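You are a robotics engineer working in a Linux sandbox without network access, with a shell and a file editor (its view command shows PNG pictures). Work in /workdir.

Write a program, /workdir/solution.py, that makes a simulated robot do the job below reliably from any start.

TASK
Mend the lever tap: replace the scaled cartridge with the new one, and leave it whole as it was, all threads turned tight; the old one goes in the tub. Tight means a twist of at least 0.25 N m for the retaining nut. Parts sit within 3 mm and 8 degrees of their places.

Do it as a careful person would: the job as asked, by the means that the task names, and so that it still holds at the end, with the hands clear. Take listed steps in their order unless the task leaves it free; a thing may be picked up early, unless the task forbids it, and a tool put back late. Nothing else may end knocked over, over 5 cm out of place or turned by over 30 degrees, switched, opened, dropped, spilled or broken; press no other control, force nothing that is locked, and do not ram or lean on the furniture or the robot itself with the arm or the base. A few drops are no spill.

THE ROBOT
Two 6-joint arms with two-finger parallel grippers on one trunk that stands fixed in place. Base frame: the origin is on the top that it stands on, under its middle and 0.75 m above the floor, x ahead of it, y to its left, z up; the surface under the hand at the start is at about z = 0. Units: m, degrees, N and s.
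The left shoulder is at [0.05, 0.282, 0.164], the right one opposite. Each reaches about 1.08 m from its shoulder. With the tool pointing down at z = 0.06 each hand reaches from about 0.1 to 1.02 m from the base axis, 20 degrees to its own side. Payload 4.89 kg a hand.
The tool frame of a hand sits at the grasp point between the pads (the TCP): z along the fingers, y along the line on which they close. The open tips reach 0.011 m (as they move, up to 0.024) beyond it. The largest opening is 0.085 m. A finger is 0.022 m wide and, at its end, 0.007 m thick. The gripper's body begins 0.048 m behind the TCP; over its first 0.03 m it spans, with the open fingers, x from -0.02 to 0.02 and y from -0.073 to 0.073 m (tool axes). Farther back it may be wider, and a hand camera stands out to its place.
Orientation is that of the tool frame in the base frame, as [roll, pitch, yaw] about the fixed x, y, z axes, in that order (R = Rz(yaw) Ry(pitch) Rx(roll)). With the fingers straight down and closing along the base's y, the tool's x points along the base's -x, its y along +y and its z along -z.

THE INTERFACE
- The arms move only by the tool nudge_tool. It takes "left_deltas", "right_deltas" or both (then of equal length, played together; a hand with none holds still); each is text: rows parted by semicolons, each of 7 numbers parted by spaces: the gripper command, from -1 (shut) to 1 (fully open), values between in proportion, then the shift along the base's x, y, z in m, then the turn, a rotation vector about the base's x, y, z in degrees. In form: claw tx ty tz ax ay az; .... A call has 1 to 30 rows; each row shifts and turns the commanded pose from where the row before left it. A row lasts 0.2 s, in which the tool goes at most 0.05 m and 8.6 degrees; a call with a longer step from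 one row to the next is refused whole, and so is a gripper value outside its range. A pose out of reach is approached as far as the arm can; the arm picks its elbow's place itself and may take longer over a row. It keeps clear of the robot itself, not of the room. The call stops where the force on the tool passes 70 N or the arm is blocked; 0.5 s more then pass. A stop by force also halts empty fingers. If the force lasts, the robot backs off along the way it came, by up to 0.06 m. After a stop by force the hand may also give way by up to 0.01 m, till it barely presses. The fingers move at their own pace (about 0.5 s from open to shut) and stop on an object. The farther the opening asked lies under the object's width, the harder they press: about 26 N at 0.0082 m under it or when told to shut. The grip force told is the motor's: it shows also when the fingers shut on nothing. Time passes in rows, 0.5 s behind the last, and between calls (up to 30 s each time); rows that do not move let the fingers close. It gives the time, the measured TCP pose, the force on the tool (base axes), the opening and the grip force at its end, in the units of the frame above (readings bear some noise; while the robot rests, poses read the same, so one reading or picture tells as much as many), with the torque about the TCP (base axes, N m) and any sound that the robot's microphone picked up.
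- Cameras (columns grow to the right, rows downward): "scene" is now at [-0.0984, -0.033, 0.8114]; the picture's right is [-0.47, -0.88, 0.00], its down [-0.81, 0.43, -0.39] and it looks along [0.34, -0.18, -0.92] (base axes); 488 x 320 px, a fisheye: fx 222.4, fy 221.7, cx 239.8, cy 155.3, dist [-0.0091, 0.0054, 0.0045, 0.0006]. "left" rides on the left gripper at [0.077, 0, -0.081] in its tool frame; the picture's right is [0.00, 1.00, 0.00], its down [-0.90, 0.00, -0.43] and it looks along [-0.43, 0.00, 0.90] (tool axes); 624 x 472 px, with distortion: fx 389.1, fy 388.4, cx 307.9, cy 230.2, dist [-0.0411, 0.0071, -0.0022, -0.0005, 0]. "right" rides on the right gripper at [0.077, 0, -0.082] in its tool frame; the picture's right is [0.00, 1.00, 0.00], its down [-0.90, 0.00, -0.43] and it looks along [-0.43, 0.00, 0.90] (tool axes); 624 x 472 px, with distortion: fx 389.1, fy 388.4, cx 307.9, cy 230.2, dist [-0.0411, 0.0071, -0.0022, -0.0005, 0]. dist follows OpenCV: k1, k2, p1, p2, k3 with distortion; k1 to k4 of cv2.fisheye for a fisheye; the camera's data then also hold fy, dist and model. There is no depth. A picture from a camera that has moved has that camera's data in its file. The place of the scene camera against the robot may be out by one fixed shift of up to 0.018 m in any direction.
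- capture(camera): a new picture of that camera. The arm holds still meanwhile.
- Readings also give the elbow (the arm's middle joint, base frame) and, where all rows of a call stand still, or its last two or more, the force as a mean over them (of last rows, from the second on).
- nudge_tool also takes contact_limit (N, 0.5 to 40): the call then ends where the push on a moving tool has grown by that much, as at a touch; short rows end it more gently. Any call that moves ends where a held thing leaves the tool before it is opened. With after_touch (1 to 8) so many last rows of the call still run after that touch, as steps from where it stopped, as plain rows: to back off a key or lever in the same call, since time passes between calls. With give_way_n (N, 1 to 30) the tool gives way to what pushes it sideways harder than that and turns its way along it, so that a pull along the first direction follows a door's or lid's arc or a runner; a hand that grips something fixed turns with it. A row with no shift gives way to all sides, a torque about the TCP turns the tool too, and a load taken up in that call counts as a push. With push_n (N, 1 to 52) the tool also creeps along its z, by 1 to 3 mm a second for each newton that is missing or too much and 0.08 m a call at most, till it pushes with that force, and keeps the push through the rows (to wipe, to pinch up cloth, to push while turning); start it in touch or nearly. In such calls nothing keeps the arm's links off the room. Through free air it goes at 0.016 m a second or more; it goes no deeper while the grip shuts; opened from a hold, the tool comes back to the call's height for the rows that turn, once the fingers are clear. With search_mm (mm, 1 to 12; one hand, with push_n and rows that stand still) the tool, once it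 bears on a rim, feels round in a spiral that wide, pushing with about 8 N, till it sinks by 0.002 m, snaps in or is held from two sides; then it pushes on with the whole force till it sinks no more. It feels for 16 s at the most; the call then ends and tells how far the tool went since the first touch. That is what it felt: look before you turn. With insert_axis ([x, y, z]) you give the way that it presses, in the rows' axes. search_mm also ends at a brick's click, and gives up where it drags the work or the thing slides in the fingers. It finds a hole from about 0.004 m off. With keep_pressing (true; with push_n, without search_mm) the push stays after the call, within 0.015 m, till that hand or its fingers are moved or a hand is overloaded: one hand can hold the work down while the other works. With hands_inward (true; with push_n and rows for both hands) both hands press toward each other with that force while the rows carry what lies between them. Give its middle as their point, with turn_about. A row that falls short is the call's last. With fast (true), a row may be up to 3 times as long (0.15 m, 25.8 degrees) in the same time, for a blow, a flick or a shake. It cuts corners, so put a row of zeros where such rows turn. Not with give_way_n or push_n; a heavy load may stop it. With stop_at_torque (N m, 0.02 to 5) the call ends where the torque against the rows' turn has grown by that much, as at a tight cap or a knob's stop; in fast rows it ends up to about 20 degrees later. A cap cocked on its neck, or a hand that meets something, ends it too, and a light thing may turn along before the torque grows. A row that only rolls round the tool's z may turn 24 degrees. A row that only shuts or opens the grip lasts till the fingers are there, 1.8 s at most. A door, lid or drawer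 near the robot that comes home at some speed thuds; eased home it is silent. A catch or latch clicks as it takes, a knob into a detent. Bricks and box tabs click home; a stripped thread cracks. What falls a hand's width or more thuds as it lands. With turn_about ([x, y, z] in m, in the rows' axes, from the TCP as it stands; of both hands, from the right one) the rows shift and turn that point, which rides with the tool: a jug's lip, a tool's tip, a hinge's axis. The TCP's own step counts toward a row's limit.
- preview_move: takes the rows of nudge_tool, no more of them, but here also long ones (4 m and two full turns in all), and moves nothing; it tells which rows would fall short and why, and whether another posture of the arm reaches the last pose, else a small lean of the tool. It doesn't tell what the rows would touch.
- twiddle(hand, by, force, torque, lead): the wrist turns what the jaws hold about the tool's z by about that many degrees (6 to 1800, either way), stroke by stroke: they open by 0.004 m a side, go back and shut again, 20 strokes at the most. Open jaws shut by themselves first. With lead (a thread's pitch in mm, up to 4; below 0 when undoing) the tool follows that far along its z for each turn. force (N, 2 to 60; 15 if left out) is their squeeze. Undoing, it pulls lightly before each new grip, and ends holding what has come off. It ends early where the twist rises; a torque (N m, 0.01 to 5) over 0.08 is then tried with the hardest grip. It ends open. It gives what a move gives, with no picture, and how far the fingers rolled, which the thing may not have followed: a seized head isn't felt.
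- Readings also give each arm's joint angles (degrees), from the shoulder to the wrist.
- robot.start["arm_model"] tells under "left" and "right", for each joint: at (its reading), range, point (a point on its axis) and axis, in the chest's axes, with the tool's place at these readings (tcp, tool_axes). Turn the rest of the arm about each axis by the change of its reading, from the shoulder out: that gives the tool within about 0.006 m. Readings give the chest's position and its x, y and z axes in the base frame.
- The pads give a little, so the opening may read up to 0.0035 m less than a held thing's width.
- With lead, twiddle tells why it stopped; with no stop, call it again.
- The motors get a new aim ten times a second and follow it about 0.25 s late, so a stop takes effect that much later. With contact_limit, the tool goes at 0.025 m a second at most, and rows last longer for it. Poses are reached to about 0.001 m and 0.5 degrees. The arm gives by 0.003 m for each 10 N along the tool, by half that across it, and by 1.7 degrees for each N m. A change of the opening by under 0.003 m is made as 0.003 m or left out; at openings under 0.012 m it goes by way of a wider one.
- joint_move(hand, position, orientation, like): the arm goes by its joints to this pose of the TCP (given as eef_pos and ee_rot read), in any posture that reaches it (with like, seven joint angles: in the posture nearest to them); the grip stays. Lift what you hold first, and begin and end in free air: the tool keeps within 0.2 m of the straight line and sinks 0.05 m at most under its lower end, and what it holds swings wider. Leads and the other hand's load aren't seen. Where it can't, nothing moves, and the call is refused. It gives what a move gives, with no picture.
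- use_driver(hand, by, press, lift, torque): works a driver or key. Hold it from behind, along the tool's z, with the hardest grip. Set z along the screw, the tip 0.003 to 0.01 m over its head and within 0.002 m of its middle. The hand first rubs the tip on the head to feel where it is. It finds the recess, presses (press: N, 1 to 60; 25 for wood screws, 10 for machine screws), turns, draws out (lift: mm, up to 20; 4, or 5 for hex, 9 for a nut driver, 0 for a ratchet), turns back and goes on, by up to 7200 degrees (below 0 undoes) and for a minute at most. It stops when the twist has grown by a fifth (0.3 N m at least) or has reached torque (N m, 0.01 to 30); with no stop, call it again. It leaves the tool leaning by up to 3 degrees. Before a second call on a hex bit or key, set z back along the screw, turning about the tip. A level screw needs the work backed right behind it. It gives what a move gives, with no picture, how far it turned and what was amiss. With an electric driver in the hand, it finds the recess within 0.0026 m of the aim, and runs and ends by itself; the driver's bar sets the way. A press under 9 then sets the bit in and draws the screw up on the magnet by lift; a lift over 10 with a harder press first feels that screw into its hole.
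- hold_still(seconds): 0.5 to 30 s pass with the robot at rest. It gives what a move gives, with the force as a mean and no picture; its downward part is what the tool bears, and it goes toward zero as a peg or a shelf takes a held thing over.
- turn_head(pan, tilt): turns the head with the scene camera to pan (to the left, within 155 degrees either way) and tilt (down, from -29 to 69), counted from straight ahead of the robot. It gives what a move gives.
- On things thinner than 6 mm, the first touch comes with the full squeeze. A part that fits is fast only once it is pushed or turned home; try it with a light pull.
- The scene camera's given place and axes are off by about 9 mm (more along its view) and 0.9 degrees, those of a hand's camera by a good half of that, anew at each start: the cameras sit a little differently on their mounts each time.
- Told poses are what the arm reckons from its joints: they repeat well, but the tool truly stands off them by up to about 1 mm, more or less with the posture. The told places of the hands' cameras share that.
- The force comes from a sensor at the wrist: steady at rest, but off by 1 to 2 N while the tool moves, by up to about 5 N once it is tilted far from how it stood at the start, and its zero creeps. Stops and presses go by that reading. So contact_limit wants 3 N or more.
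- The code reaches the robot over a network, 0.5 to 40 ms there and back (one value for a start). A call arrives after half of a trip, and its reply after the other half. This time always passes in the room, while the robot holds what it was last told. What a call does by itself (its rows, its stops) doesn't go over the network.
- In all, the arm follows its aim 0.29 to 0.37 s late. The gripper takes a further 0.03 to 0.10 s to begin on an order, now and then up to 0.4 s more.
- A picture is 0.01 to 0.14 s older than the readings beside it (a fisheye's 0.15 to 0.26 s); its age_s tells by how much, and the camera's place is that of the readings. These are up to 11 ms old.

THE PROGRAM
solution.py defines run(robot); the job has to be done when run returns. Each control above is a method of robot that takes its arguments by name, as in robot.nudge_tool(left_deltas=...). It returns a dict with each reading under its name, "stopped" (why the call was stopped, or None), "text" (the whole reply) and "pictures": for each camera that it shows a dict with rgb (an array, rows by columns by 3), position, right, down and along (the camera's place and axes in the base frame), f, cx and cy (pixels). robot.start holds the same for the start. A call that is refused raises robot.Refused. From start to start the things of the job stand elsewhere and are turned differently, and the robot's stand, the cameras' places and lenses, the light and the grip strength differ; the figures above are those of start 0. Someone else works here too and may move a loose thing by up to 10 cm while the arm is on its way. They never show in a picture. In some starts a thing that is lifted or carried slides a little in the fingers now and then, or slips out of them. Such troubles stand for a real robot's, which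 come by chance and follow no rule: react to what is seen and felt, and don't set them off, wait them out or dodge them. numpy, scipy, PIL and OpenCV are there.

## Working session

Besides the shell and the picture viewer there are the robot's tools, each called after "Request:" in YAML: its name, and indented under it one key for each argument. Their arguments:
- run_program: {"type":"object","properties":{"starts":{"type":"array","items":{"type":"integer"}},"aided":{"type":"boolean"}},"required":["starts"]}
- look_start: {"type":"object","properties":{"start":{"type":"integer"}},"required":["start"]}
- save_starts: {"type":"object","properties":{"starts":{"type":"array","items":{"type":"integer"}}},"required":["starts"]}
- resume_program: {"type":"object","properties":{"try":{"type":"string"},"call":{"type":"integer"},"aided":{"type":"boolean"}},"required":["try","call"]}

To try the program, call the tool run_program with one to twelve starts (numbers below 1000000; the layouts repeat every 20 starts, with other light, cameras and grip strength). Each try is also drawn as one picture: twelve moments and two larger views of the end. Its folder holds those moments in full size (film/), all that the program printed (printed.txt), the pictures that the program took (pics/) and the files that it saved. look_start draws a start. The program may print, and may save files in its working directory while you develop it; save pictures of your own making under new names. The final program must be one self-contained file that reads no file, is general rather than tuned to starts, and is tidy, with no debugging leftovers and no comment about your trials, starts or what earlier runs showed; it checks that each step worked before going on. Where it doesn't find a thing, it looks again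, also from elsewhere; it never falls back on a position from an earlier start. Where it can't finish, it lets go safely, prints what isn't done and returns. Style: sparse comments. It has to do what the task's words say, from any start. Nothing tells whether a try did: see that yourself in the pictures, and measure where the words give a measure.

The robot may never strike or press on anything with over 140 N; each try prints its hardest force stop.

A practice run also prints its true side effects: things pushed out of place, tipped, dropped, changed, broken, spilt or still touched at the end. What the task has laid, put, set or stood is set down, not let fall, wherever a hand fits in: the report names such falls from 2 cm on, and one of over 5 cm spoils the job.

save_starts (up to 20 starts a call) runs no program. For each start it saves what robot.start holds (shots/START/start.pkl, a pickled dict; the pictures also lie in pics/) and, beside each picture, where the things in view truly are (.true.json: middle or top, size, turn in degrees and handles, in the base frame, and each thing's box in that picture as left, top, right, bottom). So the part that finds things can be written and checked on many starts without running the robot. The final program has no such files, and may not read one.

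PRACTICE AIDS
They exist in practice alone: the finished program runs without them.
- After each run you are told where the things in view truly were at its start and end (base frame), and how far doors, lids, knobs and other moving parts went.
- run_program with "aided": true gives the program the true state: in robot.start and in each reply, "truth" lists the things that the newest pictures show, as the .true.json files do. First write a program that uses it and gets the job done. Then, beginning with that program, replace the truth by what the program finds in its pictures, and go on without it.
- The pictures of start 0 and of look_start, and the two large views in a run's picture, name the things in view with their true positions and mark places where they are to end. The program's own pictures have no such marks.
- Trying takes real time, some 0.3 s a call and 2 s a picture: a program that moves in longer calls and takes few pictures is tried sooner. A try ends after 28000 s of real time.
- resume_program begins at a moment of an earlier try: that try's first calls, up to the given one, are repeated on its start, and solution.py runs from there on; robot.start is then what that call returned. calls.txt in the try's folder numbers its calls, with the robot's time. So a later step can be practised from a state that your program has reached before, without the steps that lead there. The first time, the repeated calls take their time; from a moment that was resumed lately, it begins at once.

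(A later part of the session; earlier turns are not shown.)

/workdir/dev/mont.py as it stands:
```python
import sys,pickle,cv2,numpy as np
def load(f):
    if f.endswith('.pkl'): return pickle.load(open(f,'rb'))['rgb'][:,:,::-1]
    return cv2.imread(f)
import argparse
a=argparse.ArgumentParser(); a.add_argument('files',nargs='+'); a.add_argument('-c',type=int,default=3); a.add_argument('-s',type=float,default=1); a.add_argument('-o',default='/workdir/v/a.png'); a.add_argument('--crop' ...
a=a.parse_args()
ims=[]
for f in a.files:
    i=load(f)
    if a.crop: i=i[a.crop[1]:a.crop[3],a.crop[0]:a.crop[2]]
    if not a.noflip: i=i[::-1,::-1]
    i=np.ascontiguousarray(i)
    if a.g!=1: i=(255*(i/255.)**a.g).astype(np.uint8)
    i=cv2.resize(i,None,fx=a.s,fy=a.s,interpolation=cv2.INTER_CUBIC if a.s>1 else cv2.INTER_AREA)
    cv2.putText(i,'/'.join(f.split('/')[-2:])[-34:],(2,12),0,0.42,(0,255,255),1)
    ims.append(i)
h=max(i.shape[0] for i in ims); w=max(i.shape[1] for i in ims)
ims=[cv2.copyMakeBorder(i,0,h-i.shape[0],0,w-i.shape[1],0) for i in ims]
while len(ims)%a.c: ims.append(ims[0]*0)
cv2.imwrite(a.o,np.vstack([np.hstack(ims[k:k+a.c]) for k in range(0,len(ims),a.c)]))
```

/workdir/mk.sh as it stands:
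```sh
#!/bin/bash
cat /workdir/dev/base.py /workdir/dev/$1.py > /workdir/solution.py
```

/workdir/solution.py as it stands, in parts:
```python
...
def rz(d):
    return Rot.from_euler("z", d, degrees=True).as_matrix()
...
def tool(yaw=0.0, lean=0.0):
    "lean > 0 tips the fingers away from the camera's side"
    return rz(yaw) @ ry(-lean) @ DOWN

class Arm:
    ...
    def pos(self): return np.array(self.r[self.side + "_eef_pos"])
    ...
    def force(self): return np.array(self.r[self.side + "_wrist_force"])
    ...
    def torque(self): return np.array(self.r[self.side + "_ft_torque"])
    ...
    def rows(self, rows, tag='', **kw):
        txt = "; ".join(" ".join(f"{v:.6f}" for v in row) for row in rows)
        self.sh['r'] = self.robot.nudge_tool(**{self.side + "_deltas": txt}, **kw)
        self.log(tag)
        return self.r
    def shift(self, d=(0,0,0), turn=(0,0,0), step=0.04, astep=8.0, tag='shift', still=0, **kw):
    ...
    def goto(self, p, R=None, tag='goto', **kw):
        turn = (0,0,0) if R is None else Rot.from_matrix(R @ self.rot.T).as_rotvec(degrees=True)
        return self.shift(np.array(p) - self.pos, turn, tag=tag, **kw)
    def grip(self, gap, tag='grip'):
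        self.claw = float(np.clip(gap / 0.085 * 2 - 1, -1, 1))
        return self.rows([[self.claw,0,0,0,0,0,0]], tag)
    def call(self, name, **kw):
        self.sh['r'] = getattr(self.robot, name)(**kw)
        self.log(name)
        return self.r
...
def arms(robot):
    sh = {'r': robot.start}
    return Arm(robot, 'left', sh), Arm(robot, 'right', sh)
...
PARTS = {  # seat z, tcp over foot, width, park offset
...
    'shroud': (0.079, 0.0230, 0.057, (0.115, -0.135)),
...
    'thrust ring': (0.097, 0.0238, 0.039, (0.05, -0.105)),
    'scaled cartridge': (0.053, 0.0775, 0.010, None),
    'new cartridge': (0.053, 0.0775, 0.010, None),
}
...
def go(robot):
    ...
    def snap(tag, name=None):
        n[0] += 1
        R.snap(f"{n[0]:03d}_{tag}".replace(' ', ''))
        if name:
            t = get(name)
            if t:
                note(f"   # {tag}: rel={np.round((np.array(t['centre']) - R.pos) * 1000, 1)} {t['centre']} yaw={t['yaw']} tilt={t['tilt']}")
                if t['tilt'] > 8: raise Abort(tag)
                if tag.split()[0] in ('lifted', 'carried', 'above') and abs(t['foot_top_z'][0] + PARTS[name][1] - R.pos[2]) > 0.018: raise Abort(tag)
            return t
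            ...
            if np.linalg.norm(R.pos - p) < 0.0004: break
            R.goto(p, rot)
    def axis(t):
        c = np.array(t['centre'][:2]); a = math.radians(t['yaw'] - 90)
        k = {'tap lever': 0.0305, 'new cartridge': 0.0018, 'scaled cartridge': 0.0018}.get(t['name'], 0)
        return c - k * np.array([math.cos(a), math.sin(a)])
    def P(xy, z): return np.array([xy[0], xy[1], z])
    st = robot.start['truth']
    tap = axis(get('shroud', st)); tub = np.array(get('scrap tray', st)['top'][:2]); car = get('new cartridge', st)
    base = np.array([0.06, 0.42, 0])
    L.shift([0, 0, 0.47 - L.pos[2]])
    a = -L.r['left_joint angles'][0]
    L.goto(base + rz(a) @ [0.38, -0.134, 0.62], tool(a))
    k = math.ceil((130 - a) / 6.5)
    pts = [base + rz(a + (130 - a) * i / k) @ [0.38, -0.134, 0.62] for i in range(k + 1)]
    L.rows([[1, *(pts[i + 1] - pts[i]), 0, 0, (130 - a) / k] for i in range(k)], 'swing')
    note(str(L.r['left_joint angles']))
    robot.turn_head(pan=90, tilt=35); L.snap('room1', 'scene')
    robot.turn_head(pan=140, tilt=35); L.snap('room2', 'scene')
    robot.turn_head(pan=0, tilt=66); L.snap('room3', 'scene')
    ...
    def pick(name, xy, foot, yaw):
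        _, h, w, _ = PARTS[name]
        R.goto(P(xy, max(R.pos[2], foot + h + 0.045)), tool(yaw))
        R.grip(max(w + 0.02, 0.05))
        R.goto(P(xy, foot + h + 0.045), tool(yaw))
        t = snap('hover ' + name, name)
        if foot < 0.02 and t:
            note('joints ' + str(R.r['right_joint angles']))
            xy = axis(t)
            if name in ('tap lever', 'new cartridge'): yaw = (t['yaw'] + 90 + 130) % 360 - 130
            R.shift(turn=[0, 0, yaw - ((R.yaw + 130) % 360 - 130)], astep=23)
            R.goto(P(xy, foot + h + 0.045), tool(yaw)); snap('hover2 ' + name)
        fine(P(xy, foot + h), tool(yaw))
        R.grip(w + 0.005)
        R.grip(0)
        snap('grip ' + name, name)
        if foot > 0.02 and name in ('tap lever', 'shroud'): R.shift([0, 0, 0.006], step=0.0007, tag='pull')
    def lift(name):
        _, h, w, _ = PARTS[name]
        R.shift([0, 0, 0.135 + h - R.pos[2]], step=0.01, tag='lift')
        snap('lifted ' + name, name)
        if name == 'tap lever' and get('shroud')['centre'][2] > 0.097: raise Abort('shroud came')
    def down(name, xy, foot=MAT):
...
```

```bash
cd /workdir; grep -n "leant" runs/014_start17/log.txt | cut -c1-230; grep -l leant runs/*/log.txt; python3 - <<'E'
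import pickle,cv2,numpy as np
out=[]
for s in (17,5):
    p=pickle.load(open(f'runs/014_start{s}/room3.pkl','rb'))
    xs=np.arange(0.8,-0.3,-0.0015); ys=np.arange(0.2,-0.95,-0.0015)
    X,Y=np.meshgrid(xs,ys,indexing='ij')
    P=np.stack([X,Y,0*X],-1)-np.array(p['position'])
    c=np.stack([P@np.array(p[k]) for k in('right','down','along')],-1)
    r=np.hypot(c[...,0],c[...,1]); th=np.arctan2(r,c[...,2]); k=p['dist']
    td=th*(1+k[0]*th**2+k[1]*th**4+k[2]*th**6+k[3]*th**8)
    u=p['cx']+p['f']*td*c[...,0]/r; v=p['cy']+p['fy']*td*c[...,1]/r
    im=cv2.remap(p['rgb'][:,:,::-1].copy(),u.astype('f4'),v.astype('f4'),cv2.INTER_CUBIC)
    for y in np.arange(-0.9,0.2,0.1):
        j=int((0.2-y)/0.0015); cv2.line(im,(j,0),(j,12),(0,255,255)); cv2.putText(im,f'{y:.1f}',(j-12,26),0,.4,(0,255,255))
    for x in np.arange(-0.2,0.8,0.1):
        j=int((0.8-x)/0.0015); cv2.putText(im,f'{x:.1f}',(0,j),0,.4,(0,255,255))
    out.append(im)
cv2.imwrite('v/a.png',np.hstack(out))
E
```

```text
157:r goto w=393 t=212.5 p=170.3 -94.7 181.2 yaw=-0.3 z=-0.3 -0.5 F=0.4 0.3 -1.4 T=-0.05 0.07 -0.01 gap=10.0 gf=40.0 ['the right forearm leant on something, up to 47 N', 'hardest press of base, trunk or arm so far: 46 N']
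158:r goto w=394 t=213.6 p=169.7 -95.6 113.9 yaw=-0.3 z=-0.0 -0.3 F=0.5 0.3 -0.8 T=-0.02 0.07 0.01 gap=10.0 gf=39.1 ['the right forearm leant on something, up to 48 N', 'hardest press of base, trunk or arm so far: 47 N']
runs/014_start17/log.txt
```

View /workdir/v/a.png

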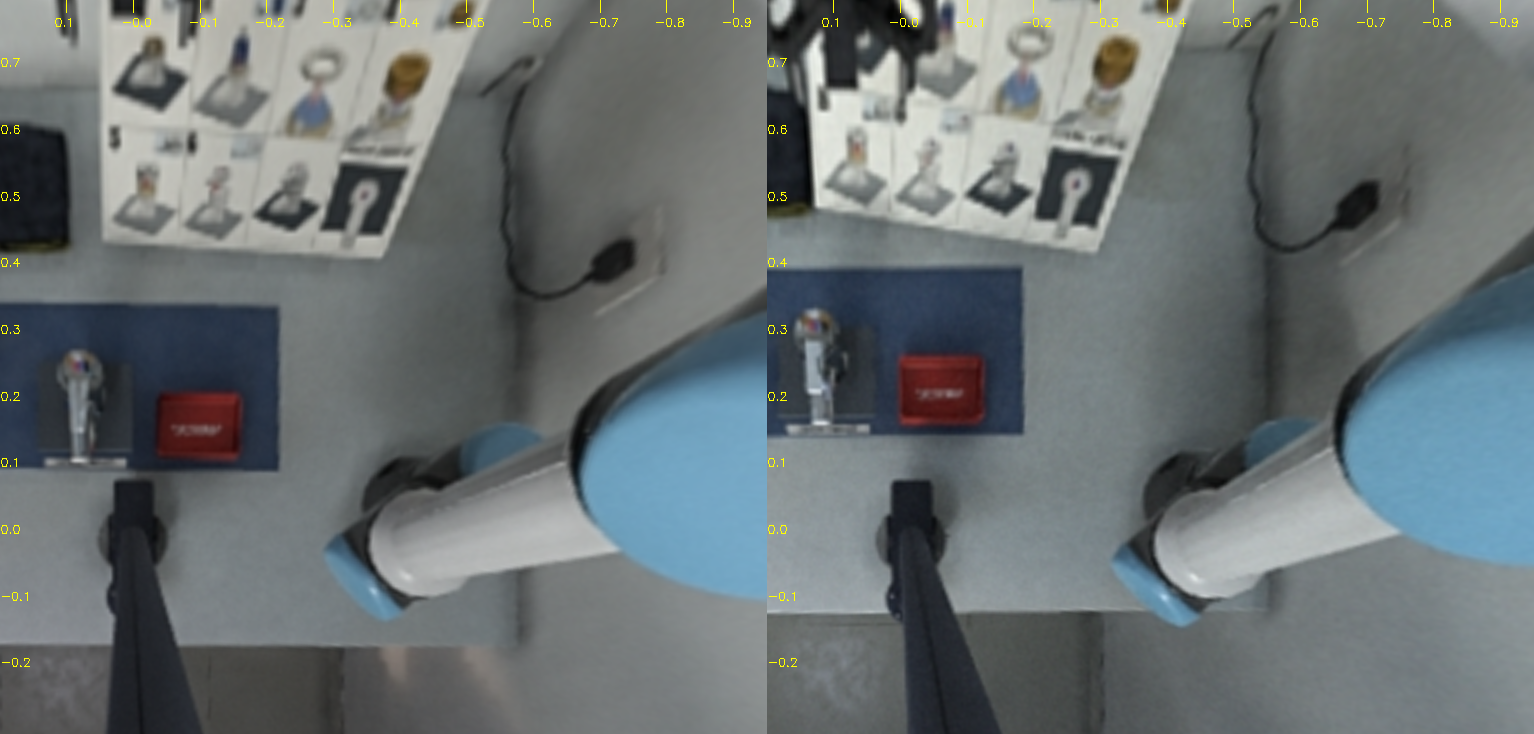

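```bash
cd /workdir; ls runs/014_start7/*.pkl | tail -n 42 | xargs -n1 basename | tr '\n' ' '; d=runs/014_start7; python3 dev/mont.py $d/011*.pkl $d/012*.pkl $d/013*.pkl $d/015*.pkl $d/016*.pkl $d/017*.pkl $d/018*.pkl $d/020*.pkl $d/021*.pkl $d/022*.pkl $d/023*.pkl $d/025*.pkl -c 4 -s 1.0 --crop 120 60 500 440 -g 0.8
```

```text
043_insertednewcartridge.pkl 044_leftnewcartridge.pkl 045_hoverthrustring.pkl 046_hover2thrustring.pkl 047_gripthrustring.pkl 048_liftedthrustring.pkl 049_abovethrustring.pkl 050_insertedthrustring.pkl 051_leftthrustring.pkl 052_hoverretainingnut.pkl 053_hover2retainingnut.pkl 054_gripretainingnut.pkl 055_liftedretainingnut.pkl 056_aboveretainingnut.pkl 057_insertedretainingnut.pkl 058_screwed.pkl 059_screwed.pkl 060_screwed.pkl 061_screwed.pkl 062_screwed.pkl 063_tight.pkl 064_leftretainingnut.pkl 065_hovershroud.pkl 066_hover2shroud.pkl 067_gripshroud.pkl 068_liftedshroud.pkl 069_aboveshroud.pkl 070_insertedshroud.pkl 071_pushed.pkl 072_leftshroud.pkl 073_hovertaplever.pkl 074_hover2taplever.pkl 075_griptaplever.pkl 076_liftedtaplever.pkl 077_abovetaplever.pkl 078_insertedtaplever.pkl 079_pushed.pkl 080_lefttaplever.pkl 081_end.pkl room1.pkl room2.pkl room3.pkl 
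```

View /workdir/v/a.png

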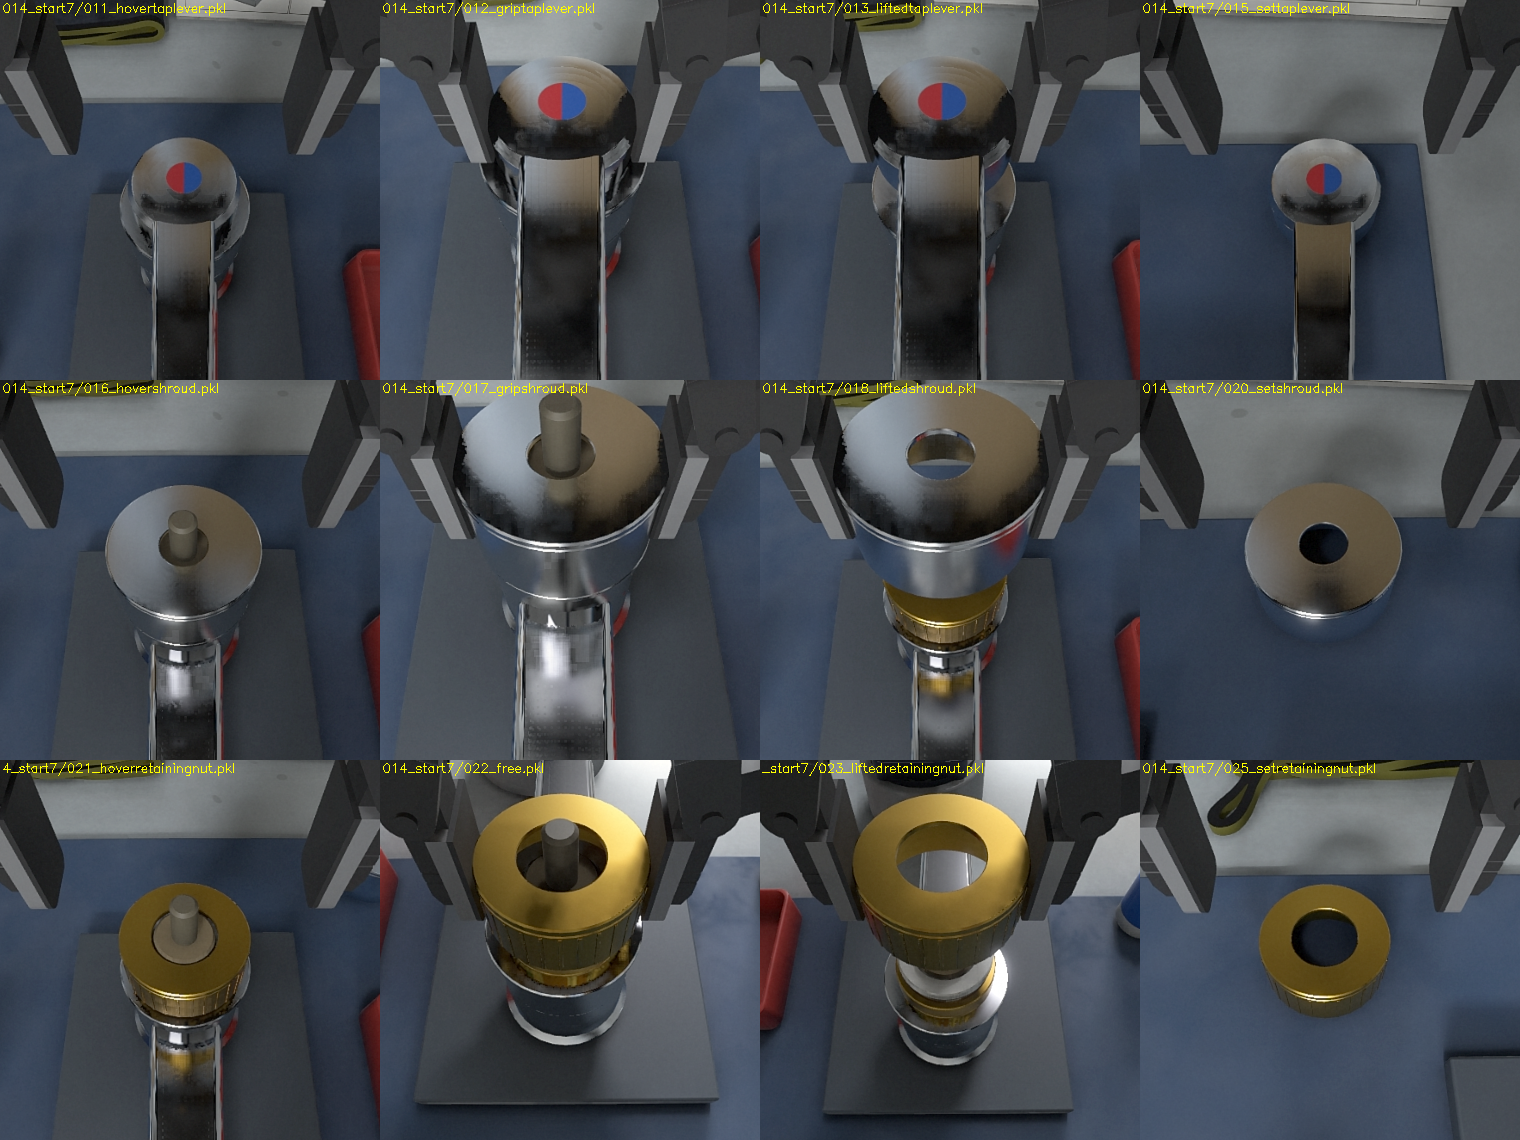

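```bash
cd /workdir; d=runs/014_start7; python3 dev/mont.py $d/026*.pkl $d/028*.pkl $d/030*.pkl $d/031*.pkl $d/033*.pkl $d/035*.pkl $d/036*.pkl $d/038*.pkl $d/039*.pkl $d/041*.pkl $d/044*.pkl $d/049*.pkl -c 4 -s 1.3 --crop 165 130 455 420 -g 0.8
```

```text
(no output)
```

View /workdir/v/a.png

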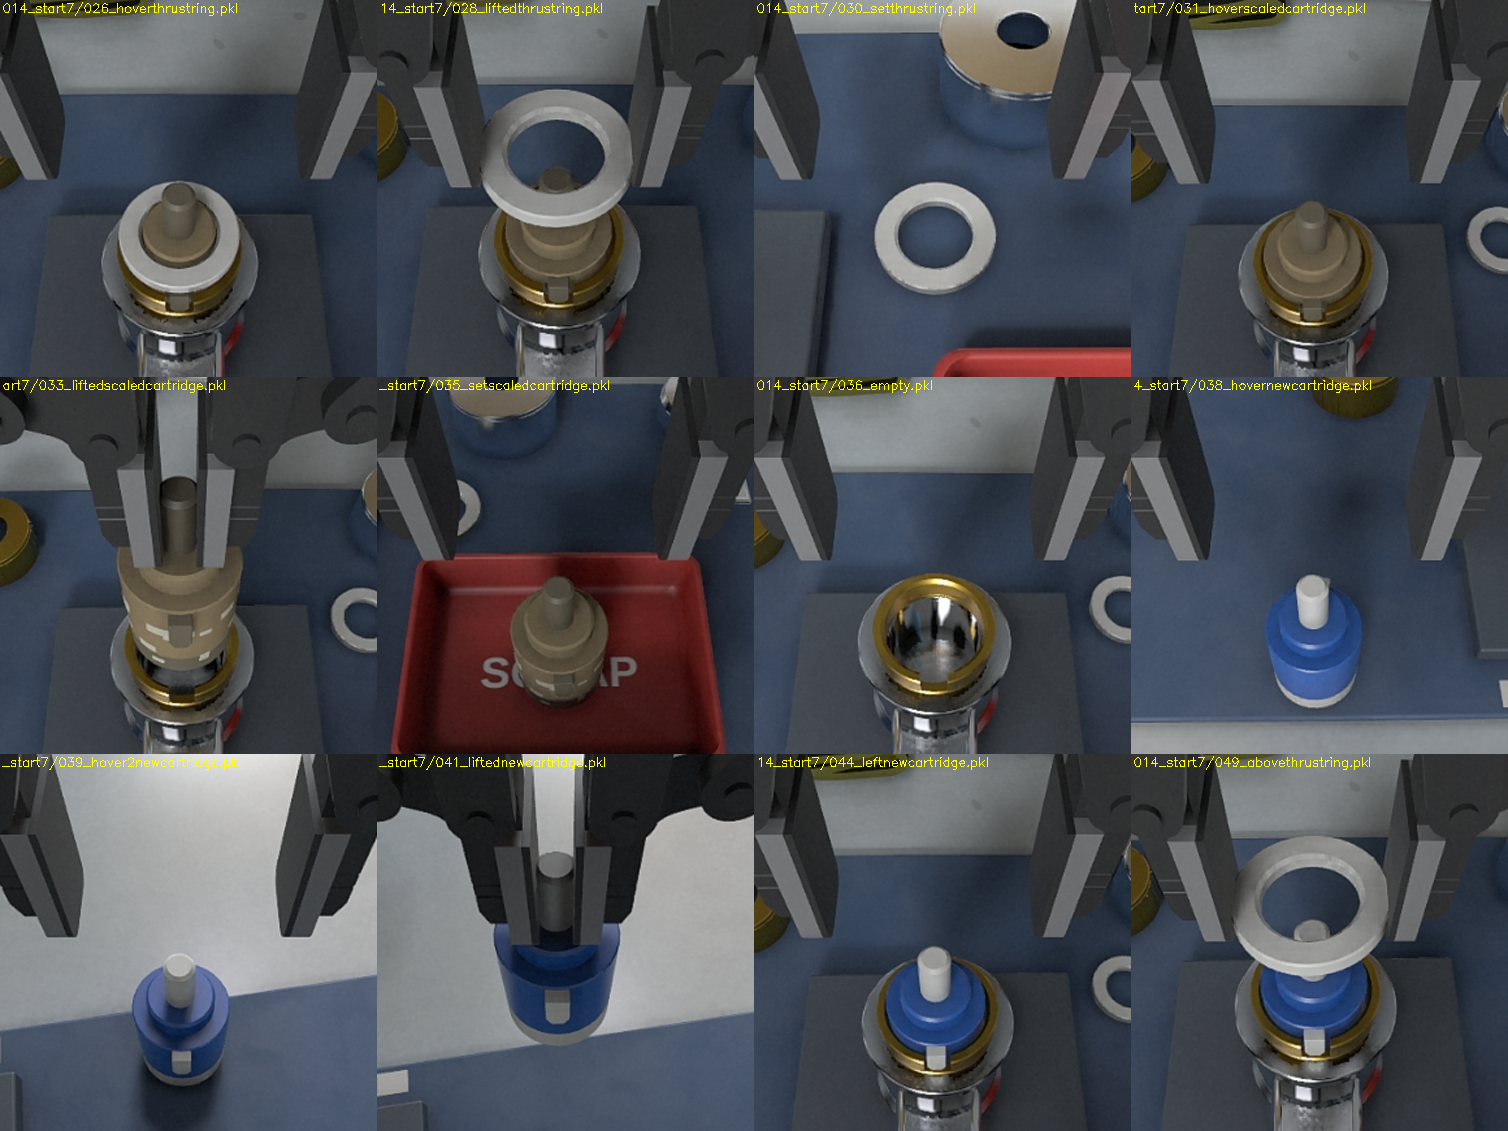

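```bash
cd /workdir; cat > dev/a3.py <<'E'
MAT = 0.005
PARTS = {  # seat z, tcp over foot, width, park offset
    'tap lever': (0.109, 0.0255, 0.046, (0.115, -0.245)),
    'shroud': (0.079, 0.0230, 0.057, (0.118, -0.14)),
    'retaining nut': (0.082, 0.0235, 0.050, (0.10, 0.115)),
    'thrust ring': (0.097, 0.0236, 0.039, (0.05, -0.125)),
    'scaled cartridge': (0.053, 0.0775, 0.010, None),
    'new cartridge': (0.053, 0.0775, 0.010, None),
}
class Abort(Exception): pass
def run(robot):
    try: go(robot)
    except Abort as e: print('ABORT', e)
def go(robot):
    L, R = arms(robot)
    n = [0]
    def note(s):
        open('log.txt', 'a').write(s + '\n')
    def snap(tag, name=None):
        n[0] += 1
        R.snap(f"{n[0]:03d}_{tag}".replace(' ', ''))
        if name:
            t = get(name)
            if t:
                note(f"   # {tag}: rel={np.round((np.array(t['centre']) - R.pos) * 1000, 1)} {t['centre']} yaw={t['yaw']} tilt={t['tilt']}")
            return t
    def get(name, src=None):
        t = src or R.sh['truth']
        if isinstance(t, dict): t = t['things']
        return next((k for k in t if k['name'] == name), None)
    def axis(t):
        c = np.array(t['centre'][:2]); a = math.radians(t['yaw'] - 90)
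        k = {'tap lever': 0.0305, 'new cartridge': 0.0018, 'scaled cartridge': 0.0018}.get(t['name'], 0)
        return c - k * np.array([math.cos(a), math.sin(a)])
    def P(xy, z): return np.array([xy[0], xy[1], z])
    def uyaw(): j = R.r['right_joint angles']; return j[0] - j[6]
    def roll_to(y):
        if abs(y - uyaw()) > 3: R.shift(turn=[0, 0, y - uyaw()], astep=23)
    st = robot.start['truth']
    tap = axis(get('shroud', st)); tub = np.array(get('scrap tray', st)['top'][:2]); car = get('new cartridge', st)
    rng = np.random.default_rng(int(abs(car['yaw'])) + int(1000 * R.pos[0]))
    base = np.array([0.06, 0.42, 0])
    L.shift([0, 0, 0.47 - L.pos[2]])
    a = -L.r['left_joint angles'][0]
    L.goto(base + rz(a) @ [0.38, -0.134, 0.62], tool(a))
    k = math.ceil((130 - a) / 6.5)
    pts = [base + rz(a + (130 - a) * i / k) @ [0.38, -0.134, 0.62] for i in range(k + 1)]
    L.rows([[1, *(pts[i + 1] - pts[i]), 0, 0, (130 - a) / k] for i in range(k)], 'swing')
    R.shift([0, 0, max(0, 0.36 - R.pos[2])])
    R.goto(P(tap + [0.02, 0], 0.33), tool(0, -15)); snap('over')
    note(str(robot.preview_move(right_deltas="1 -0.2 0 -0.2 0 0 0; 1 0 0 0 0 0 250")))
    for yaw, z, dx, dy in [(0, .26, 0, 0), (-110, .26, 0, 0), (-110, .175, 0, 0), (0, .175, 0, 0), (90, .175, 0, 0), (180, .175, 0, 0), (180, .26, 0, 0), (90, .26, 0, 0), (0, .21, 0.04, 0.06)]:
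        if abs(yaw - uyaw()) > 30: roll_to(yaw)
        R.goto(P(tap + [dx, dy], z), tool(yaw)); snap('cal')
    def grab(name, xy, foot, yaw, deeper=0):
        _, h, w, _ = PARTS[name]
        R.goto(P(xy, max(R.pos[2], foot + h + 0.045)), tool(uyaw()))
        R.grip(max(w + 0.018, 0.04))
        R.goto(P(xy, foot + h + 0.045), tool(uyaw()))
        t = snap('hover ' + name, name)
        if t:
            if t['tilt'] > 8: raise Abort('tipped ' + name)
            if np.linalg.norm(axis(t) - xy) > 0.005: note('MOVED')
            if foot < 0.02: xy = axis(t)
            if foot < 0.02 and name in ('tap lever', 'new cartridge'): yaw = (t['yaw'] + 90 + 115) % 360 - 115
        roll_to(yaw)
        R.goto(P(xy, foot + h + 0.025), tool(yaw))
        if name == 'new cartridge': snap('hover2 ' + name)
        R.goto(P(xy, foot + h - deeper), tool(yaw))
        R.grip(w + 0.005)
        R.grip(max(0, w - 0.009))
        snap('grip ' + name, name)
    def held(name, tag):
        _, h, w, _ = PARTS[name]
        t = snap(tag + ' ' + name, name)
        if t is None: raise Abort('lost ' + name)
        drop = R.pos[2] - h - t['foot_top_z'][0]
        if R.gap < w - 0.004 or abs(drop) > 0.004 or t['tilt'] > 3:
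            note(f'SLIP {name} {tag} drop={drop:.4f} tilt={t["tilt"]} gap={R.gap}')
        return t, R.gap > w - 0.004
    def pick(name, xy, foot, top, deeper=0):
        _, h, w, _ = PARTS[name]
        for k in range(3):
            grab(name, xy, foot, 0, deeper)
            if foot > 0.02 and name in ('tap lever', 'shroud'): R.shift([0, 0, 0.006], step=0.0007, tag='pull')
            R.shift([0, 0, top + h - R.pos[2]], step=0.012, tag='lift')
            t, ok = held(name, 'lifted')
            if name == 'tap lever' and foot > 0.02 and get('shroud')['centre'][2] > 0.097: raise Abort('shroud came')
            if ok: return
            if t['tilt'] > 8: raise Abort('tipped ' + name)
            xy = axis(t); foot = t['foot_top_z'][0]
        raise Abort('no hold ' + name)
    def down(name, xy, foot=MAT):
        _, h, w, _ = PARTS[name]
        if name == 'scaled cartridge': R.goto(P(tap + [0, -0.07], R.pos[2])); R.goto(P(xy, 0.125))
        else: R.goto(P(xy, R.pos[2])); R.goto(P(xy, foot + h + 0.025))
        t, ok = held(name, 'carried')
        if not ok: raise Abort('dropped ' + name)
        R.shift([0, 0, foot + h - R.pos[2] - 0.006], contact_limit=4, step=0.002, tag='set')
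        R.grip(max(w + 0.018, 0.04))
        R.shift([0, 0, 0.04])
        snap('set ' + name, name)
        if name == 'scaled cartridge': R.goto(P(tap + [0, -0.08], 0.17))
        else: R.goto(P(xy, 0.17))
    for name in ['tap lever', 'shroud']:
        pick(name, tap, PARTS[name][0], 0.135); down(name, tap + PARTS[name][3])
    name = 'retaining nut'
    R.goto(P(tap, 0.15), tool(0)); snap('hover ' + name, name)
    z = 0.1055
    def roll(a, dz=0, **kw):
        return R.shift([0, 0, dz], turn=[0, 0, a], astep=23, tag='roll', still=2, **kw)
    roll_to(-120)
    for k in range(6):
        R.goto(P(tap, z), tool(-120))
        if k == 0: R.grip(0.055)
        R.grip(0.041)
        if k == 0:
            for i in range(5): R.shift(turn=[0, 0, 3], still=4, tag='undo')
            roll(285, 0.001 + 0.0015 * 300 / 360, stop_at_torque=0.6)
        else:
            roll(300, 0.001 + 0.0015 * 300 / 360, stop_at_torque=0.6)
        z += 0.0015 * 300 / 360
        z1 = R.pos[2]
        if k >= 4:
            R.shift([0, 0, 0.003], still=2, tag='pull')
            if R.pos[2] - z1 > 0.002: break
            R.shift([0, 0, -0.003])
        R.grip(0.062)
        R.shift(turn=[0, 0, -300], astep=23)
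    snap('free', name)
    R.shift([0, 0, 0.135 + PARTS[name][1] - R.pos[2]], step=0.012, tag='lift')
    if not held(name, 'lifted')[1]: raise Abort('nut lost')
    roll_to(0)
    down(name, tap + PARTS[name][3])
    name = 'thrust ring'
    pick(name, tap, PARTS[name][0], 0.135, 0.003); down(name, tap + PARTS[name][3])
    name = 'scaled cartridge'
    pick(name, tap, PARTS[name][0], 0.104)
    down(name, tub + [0.008, 0.025], 0.009)
    R.goto(P(tap, 0.17), tool(0)); snap('empty')
    R.goto(P(tap + [0.04, 0], 0.17), tool(0)); snap('empty')
    def insert(name, xy, good):
        seat, h, w, _ = PARTS[name]
        top = 0.101 if 'cart' in name else 0.135
        pick(name, xy, MAT, top)
        t = get(name)
        a = uyaw() - (t['yaw'] + 90) if name in ('new cartridge', 'tap lever') else 0
        a = (a + 180) % 360 - 180
        roll_to(a)
        R.goto(P(tap, top + h), tool(a))
        t, ok = held(name, 'above')
        if not ok: raise Abort('dropped ' + name)
        h = R.pos[2] - t['foot_top_z'][0]
        m = rng.choice([0.001, 0.0015, 0.002, 0.003]); d = rng.uniform(0, 6.28); dy = rng.choice([0, 2, -3, 4, -6]) if 'cart' in name else 0
        note(f'TEST {name} off={m} dir={math.degrees(d):.0f} dyaw={dy}')
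        R.goto(P(tap + R.pos[:2] - axis(t) + m * np.array([math.cos(d), math.sin(d)]), top + h - 0.002), tool(a + dy))
        for k in range(3):
            R.shift([0, 0, seat + h - R.pos[2] - 0.003], contact_limit=4, step=0.002, tag='insert')
            t = snap('inserted ' + name, name)
            if t['foot_top_z'][0] <= good: return
            if 'cart' in name and t['foot_top_z'][0] < 0.07:
                R.rows([[R.claw, 0, 0, 0, 0, 0, -0.7 * np.sign(dy or 1)]] * (abs(dy) + 6), 'yawsweep', push_n=4)
            else:
                R.rows([[R.claw, 0, 0, 0, 0, 0, 0]] * 2, 'search', push_n=6, search_mm=4)
            t = snap('searched ' + name, name)
            if t['foot_top_z'][0] <= good: return
        raise Abort('stuck ' + name)
    def leave(name):
        R.grip(max(PARTS[name][2] + 0.018, 0.04)); R.shift([0, 0, 0.045]); snap('left ' + name, name)
        R.goto(P(tap, 0.175))
    def home(name):
        for f in (5, 12, 20, 32):
            R.rows([[R.claw, 0, 0, 0, 0, 0, 0]] * 4, f'press{f}', push_n=f)
            R.shift([0, 0, -(R.force[2] + 4) * 0.0003 * -1], still=3, tag='tug')
            R.shift([0, 0, 0.0005], still=3, tag='tug')
            if R.force[2] < -4: break
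        R.shift([0, 0, -0.0015], still=3, tag='ease')
        snap('pushed', name)
    name = 'new cartridge'
    insert(name, axis(car), 0.055); home(name); leave(name)
    name = 'thrust ring'
    insert(name, tap + PARTS[name][3], 0.0985); leave(name)
    name = 'retaining nut'
    insert(name, tap + PARTS[name][3], 0.091)
    roll(180)
    for k in range(7):
        r = R.shift([0, 0, -0.0015 * 300 / 360 - 0.001], turn=[0, 0, -300], astep=23 if k < 3 else 15, tag='roll', still=4, stop_at_torque=0.12)
        snap('screwed', name)
        if r['stopped']: break
        R.grip(0.062)
        R.shift(turn=[0, 0, 300], astep=23)
        R.goto(P(tap, R.pos[2]), tool(180))
        R.grip(0.041)
    for k in range(12):
        R.shift(turn=[0, 0, -3], still=5, tag='tighten')
        t0 = R.torque[2]
        R.call('hold_still', seconds=0.5)
        snap('tighten', name)
        if min(t0, R.torque[2]) > 0.5: break
    leave(name)
    roll_to(0)
    for name, good in [('shroud', 0.082), ('tap lever', 0.112)]:
        insert(name, tap + PARTS[name][3], good); home(name); leave(name)
    R.shift([0, 0, 0.1]); snap('end')
E
./mk.sh a3; python3 -m py_compile solution.py
```

```text
(no output)
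```

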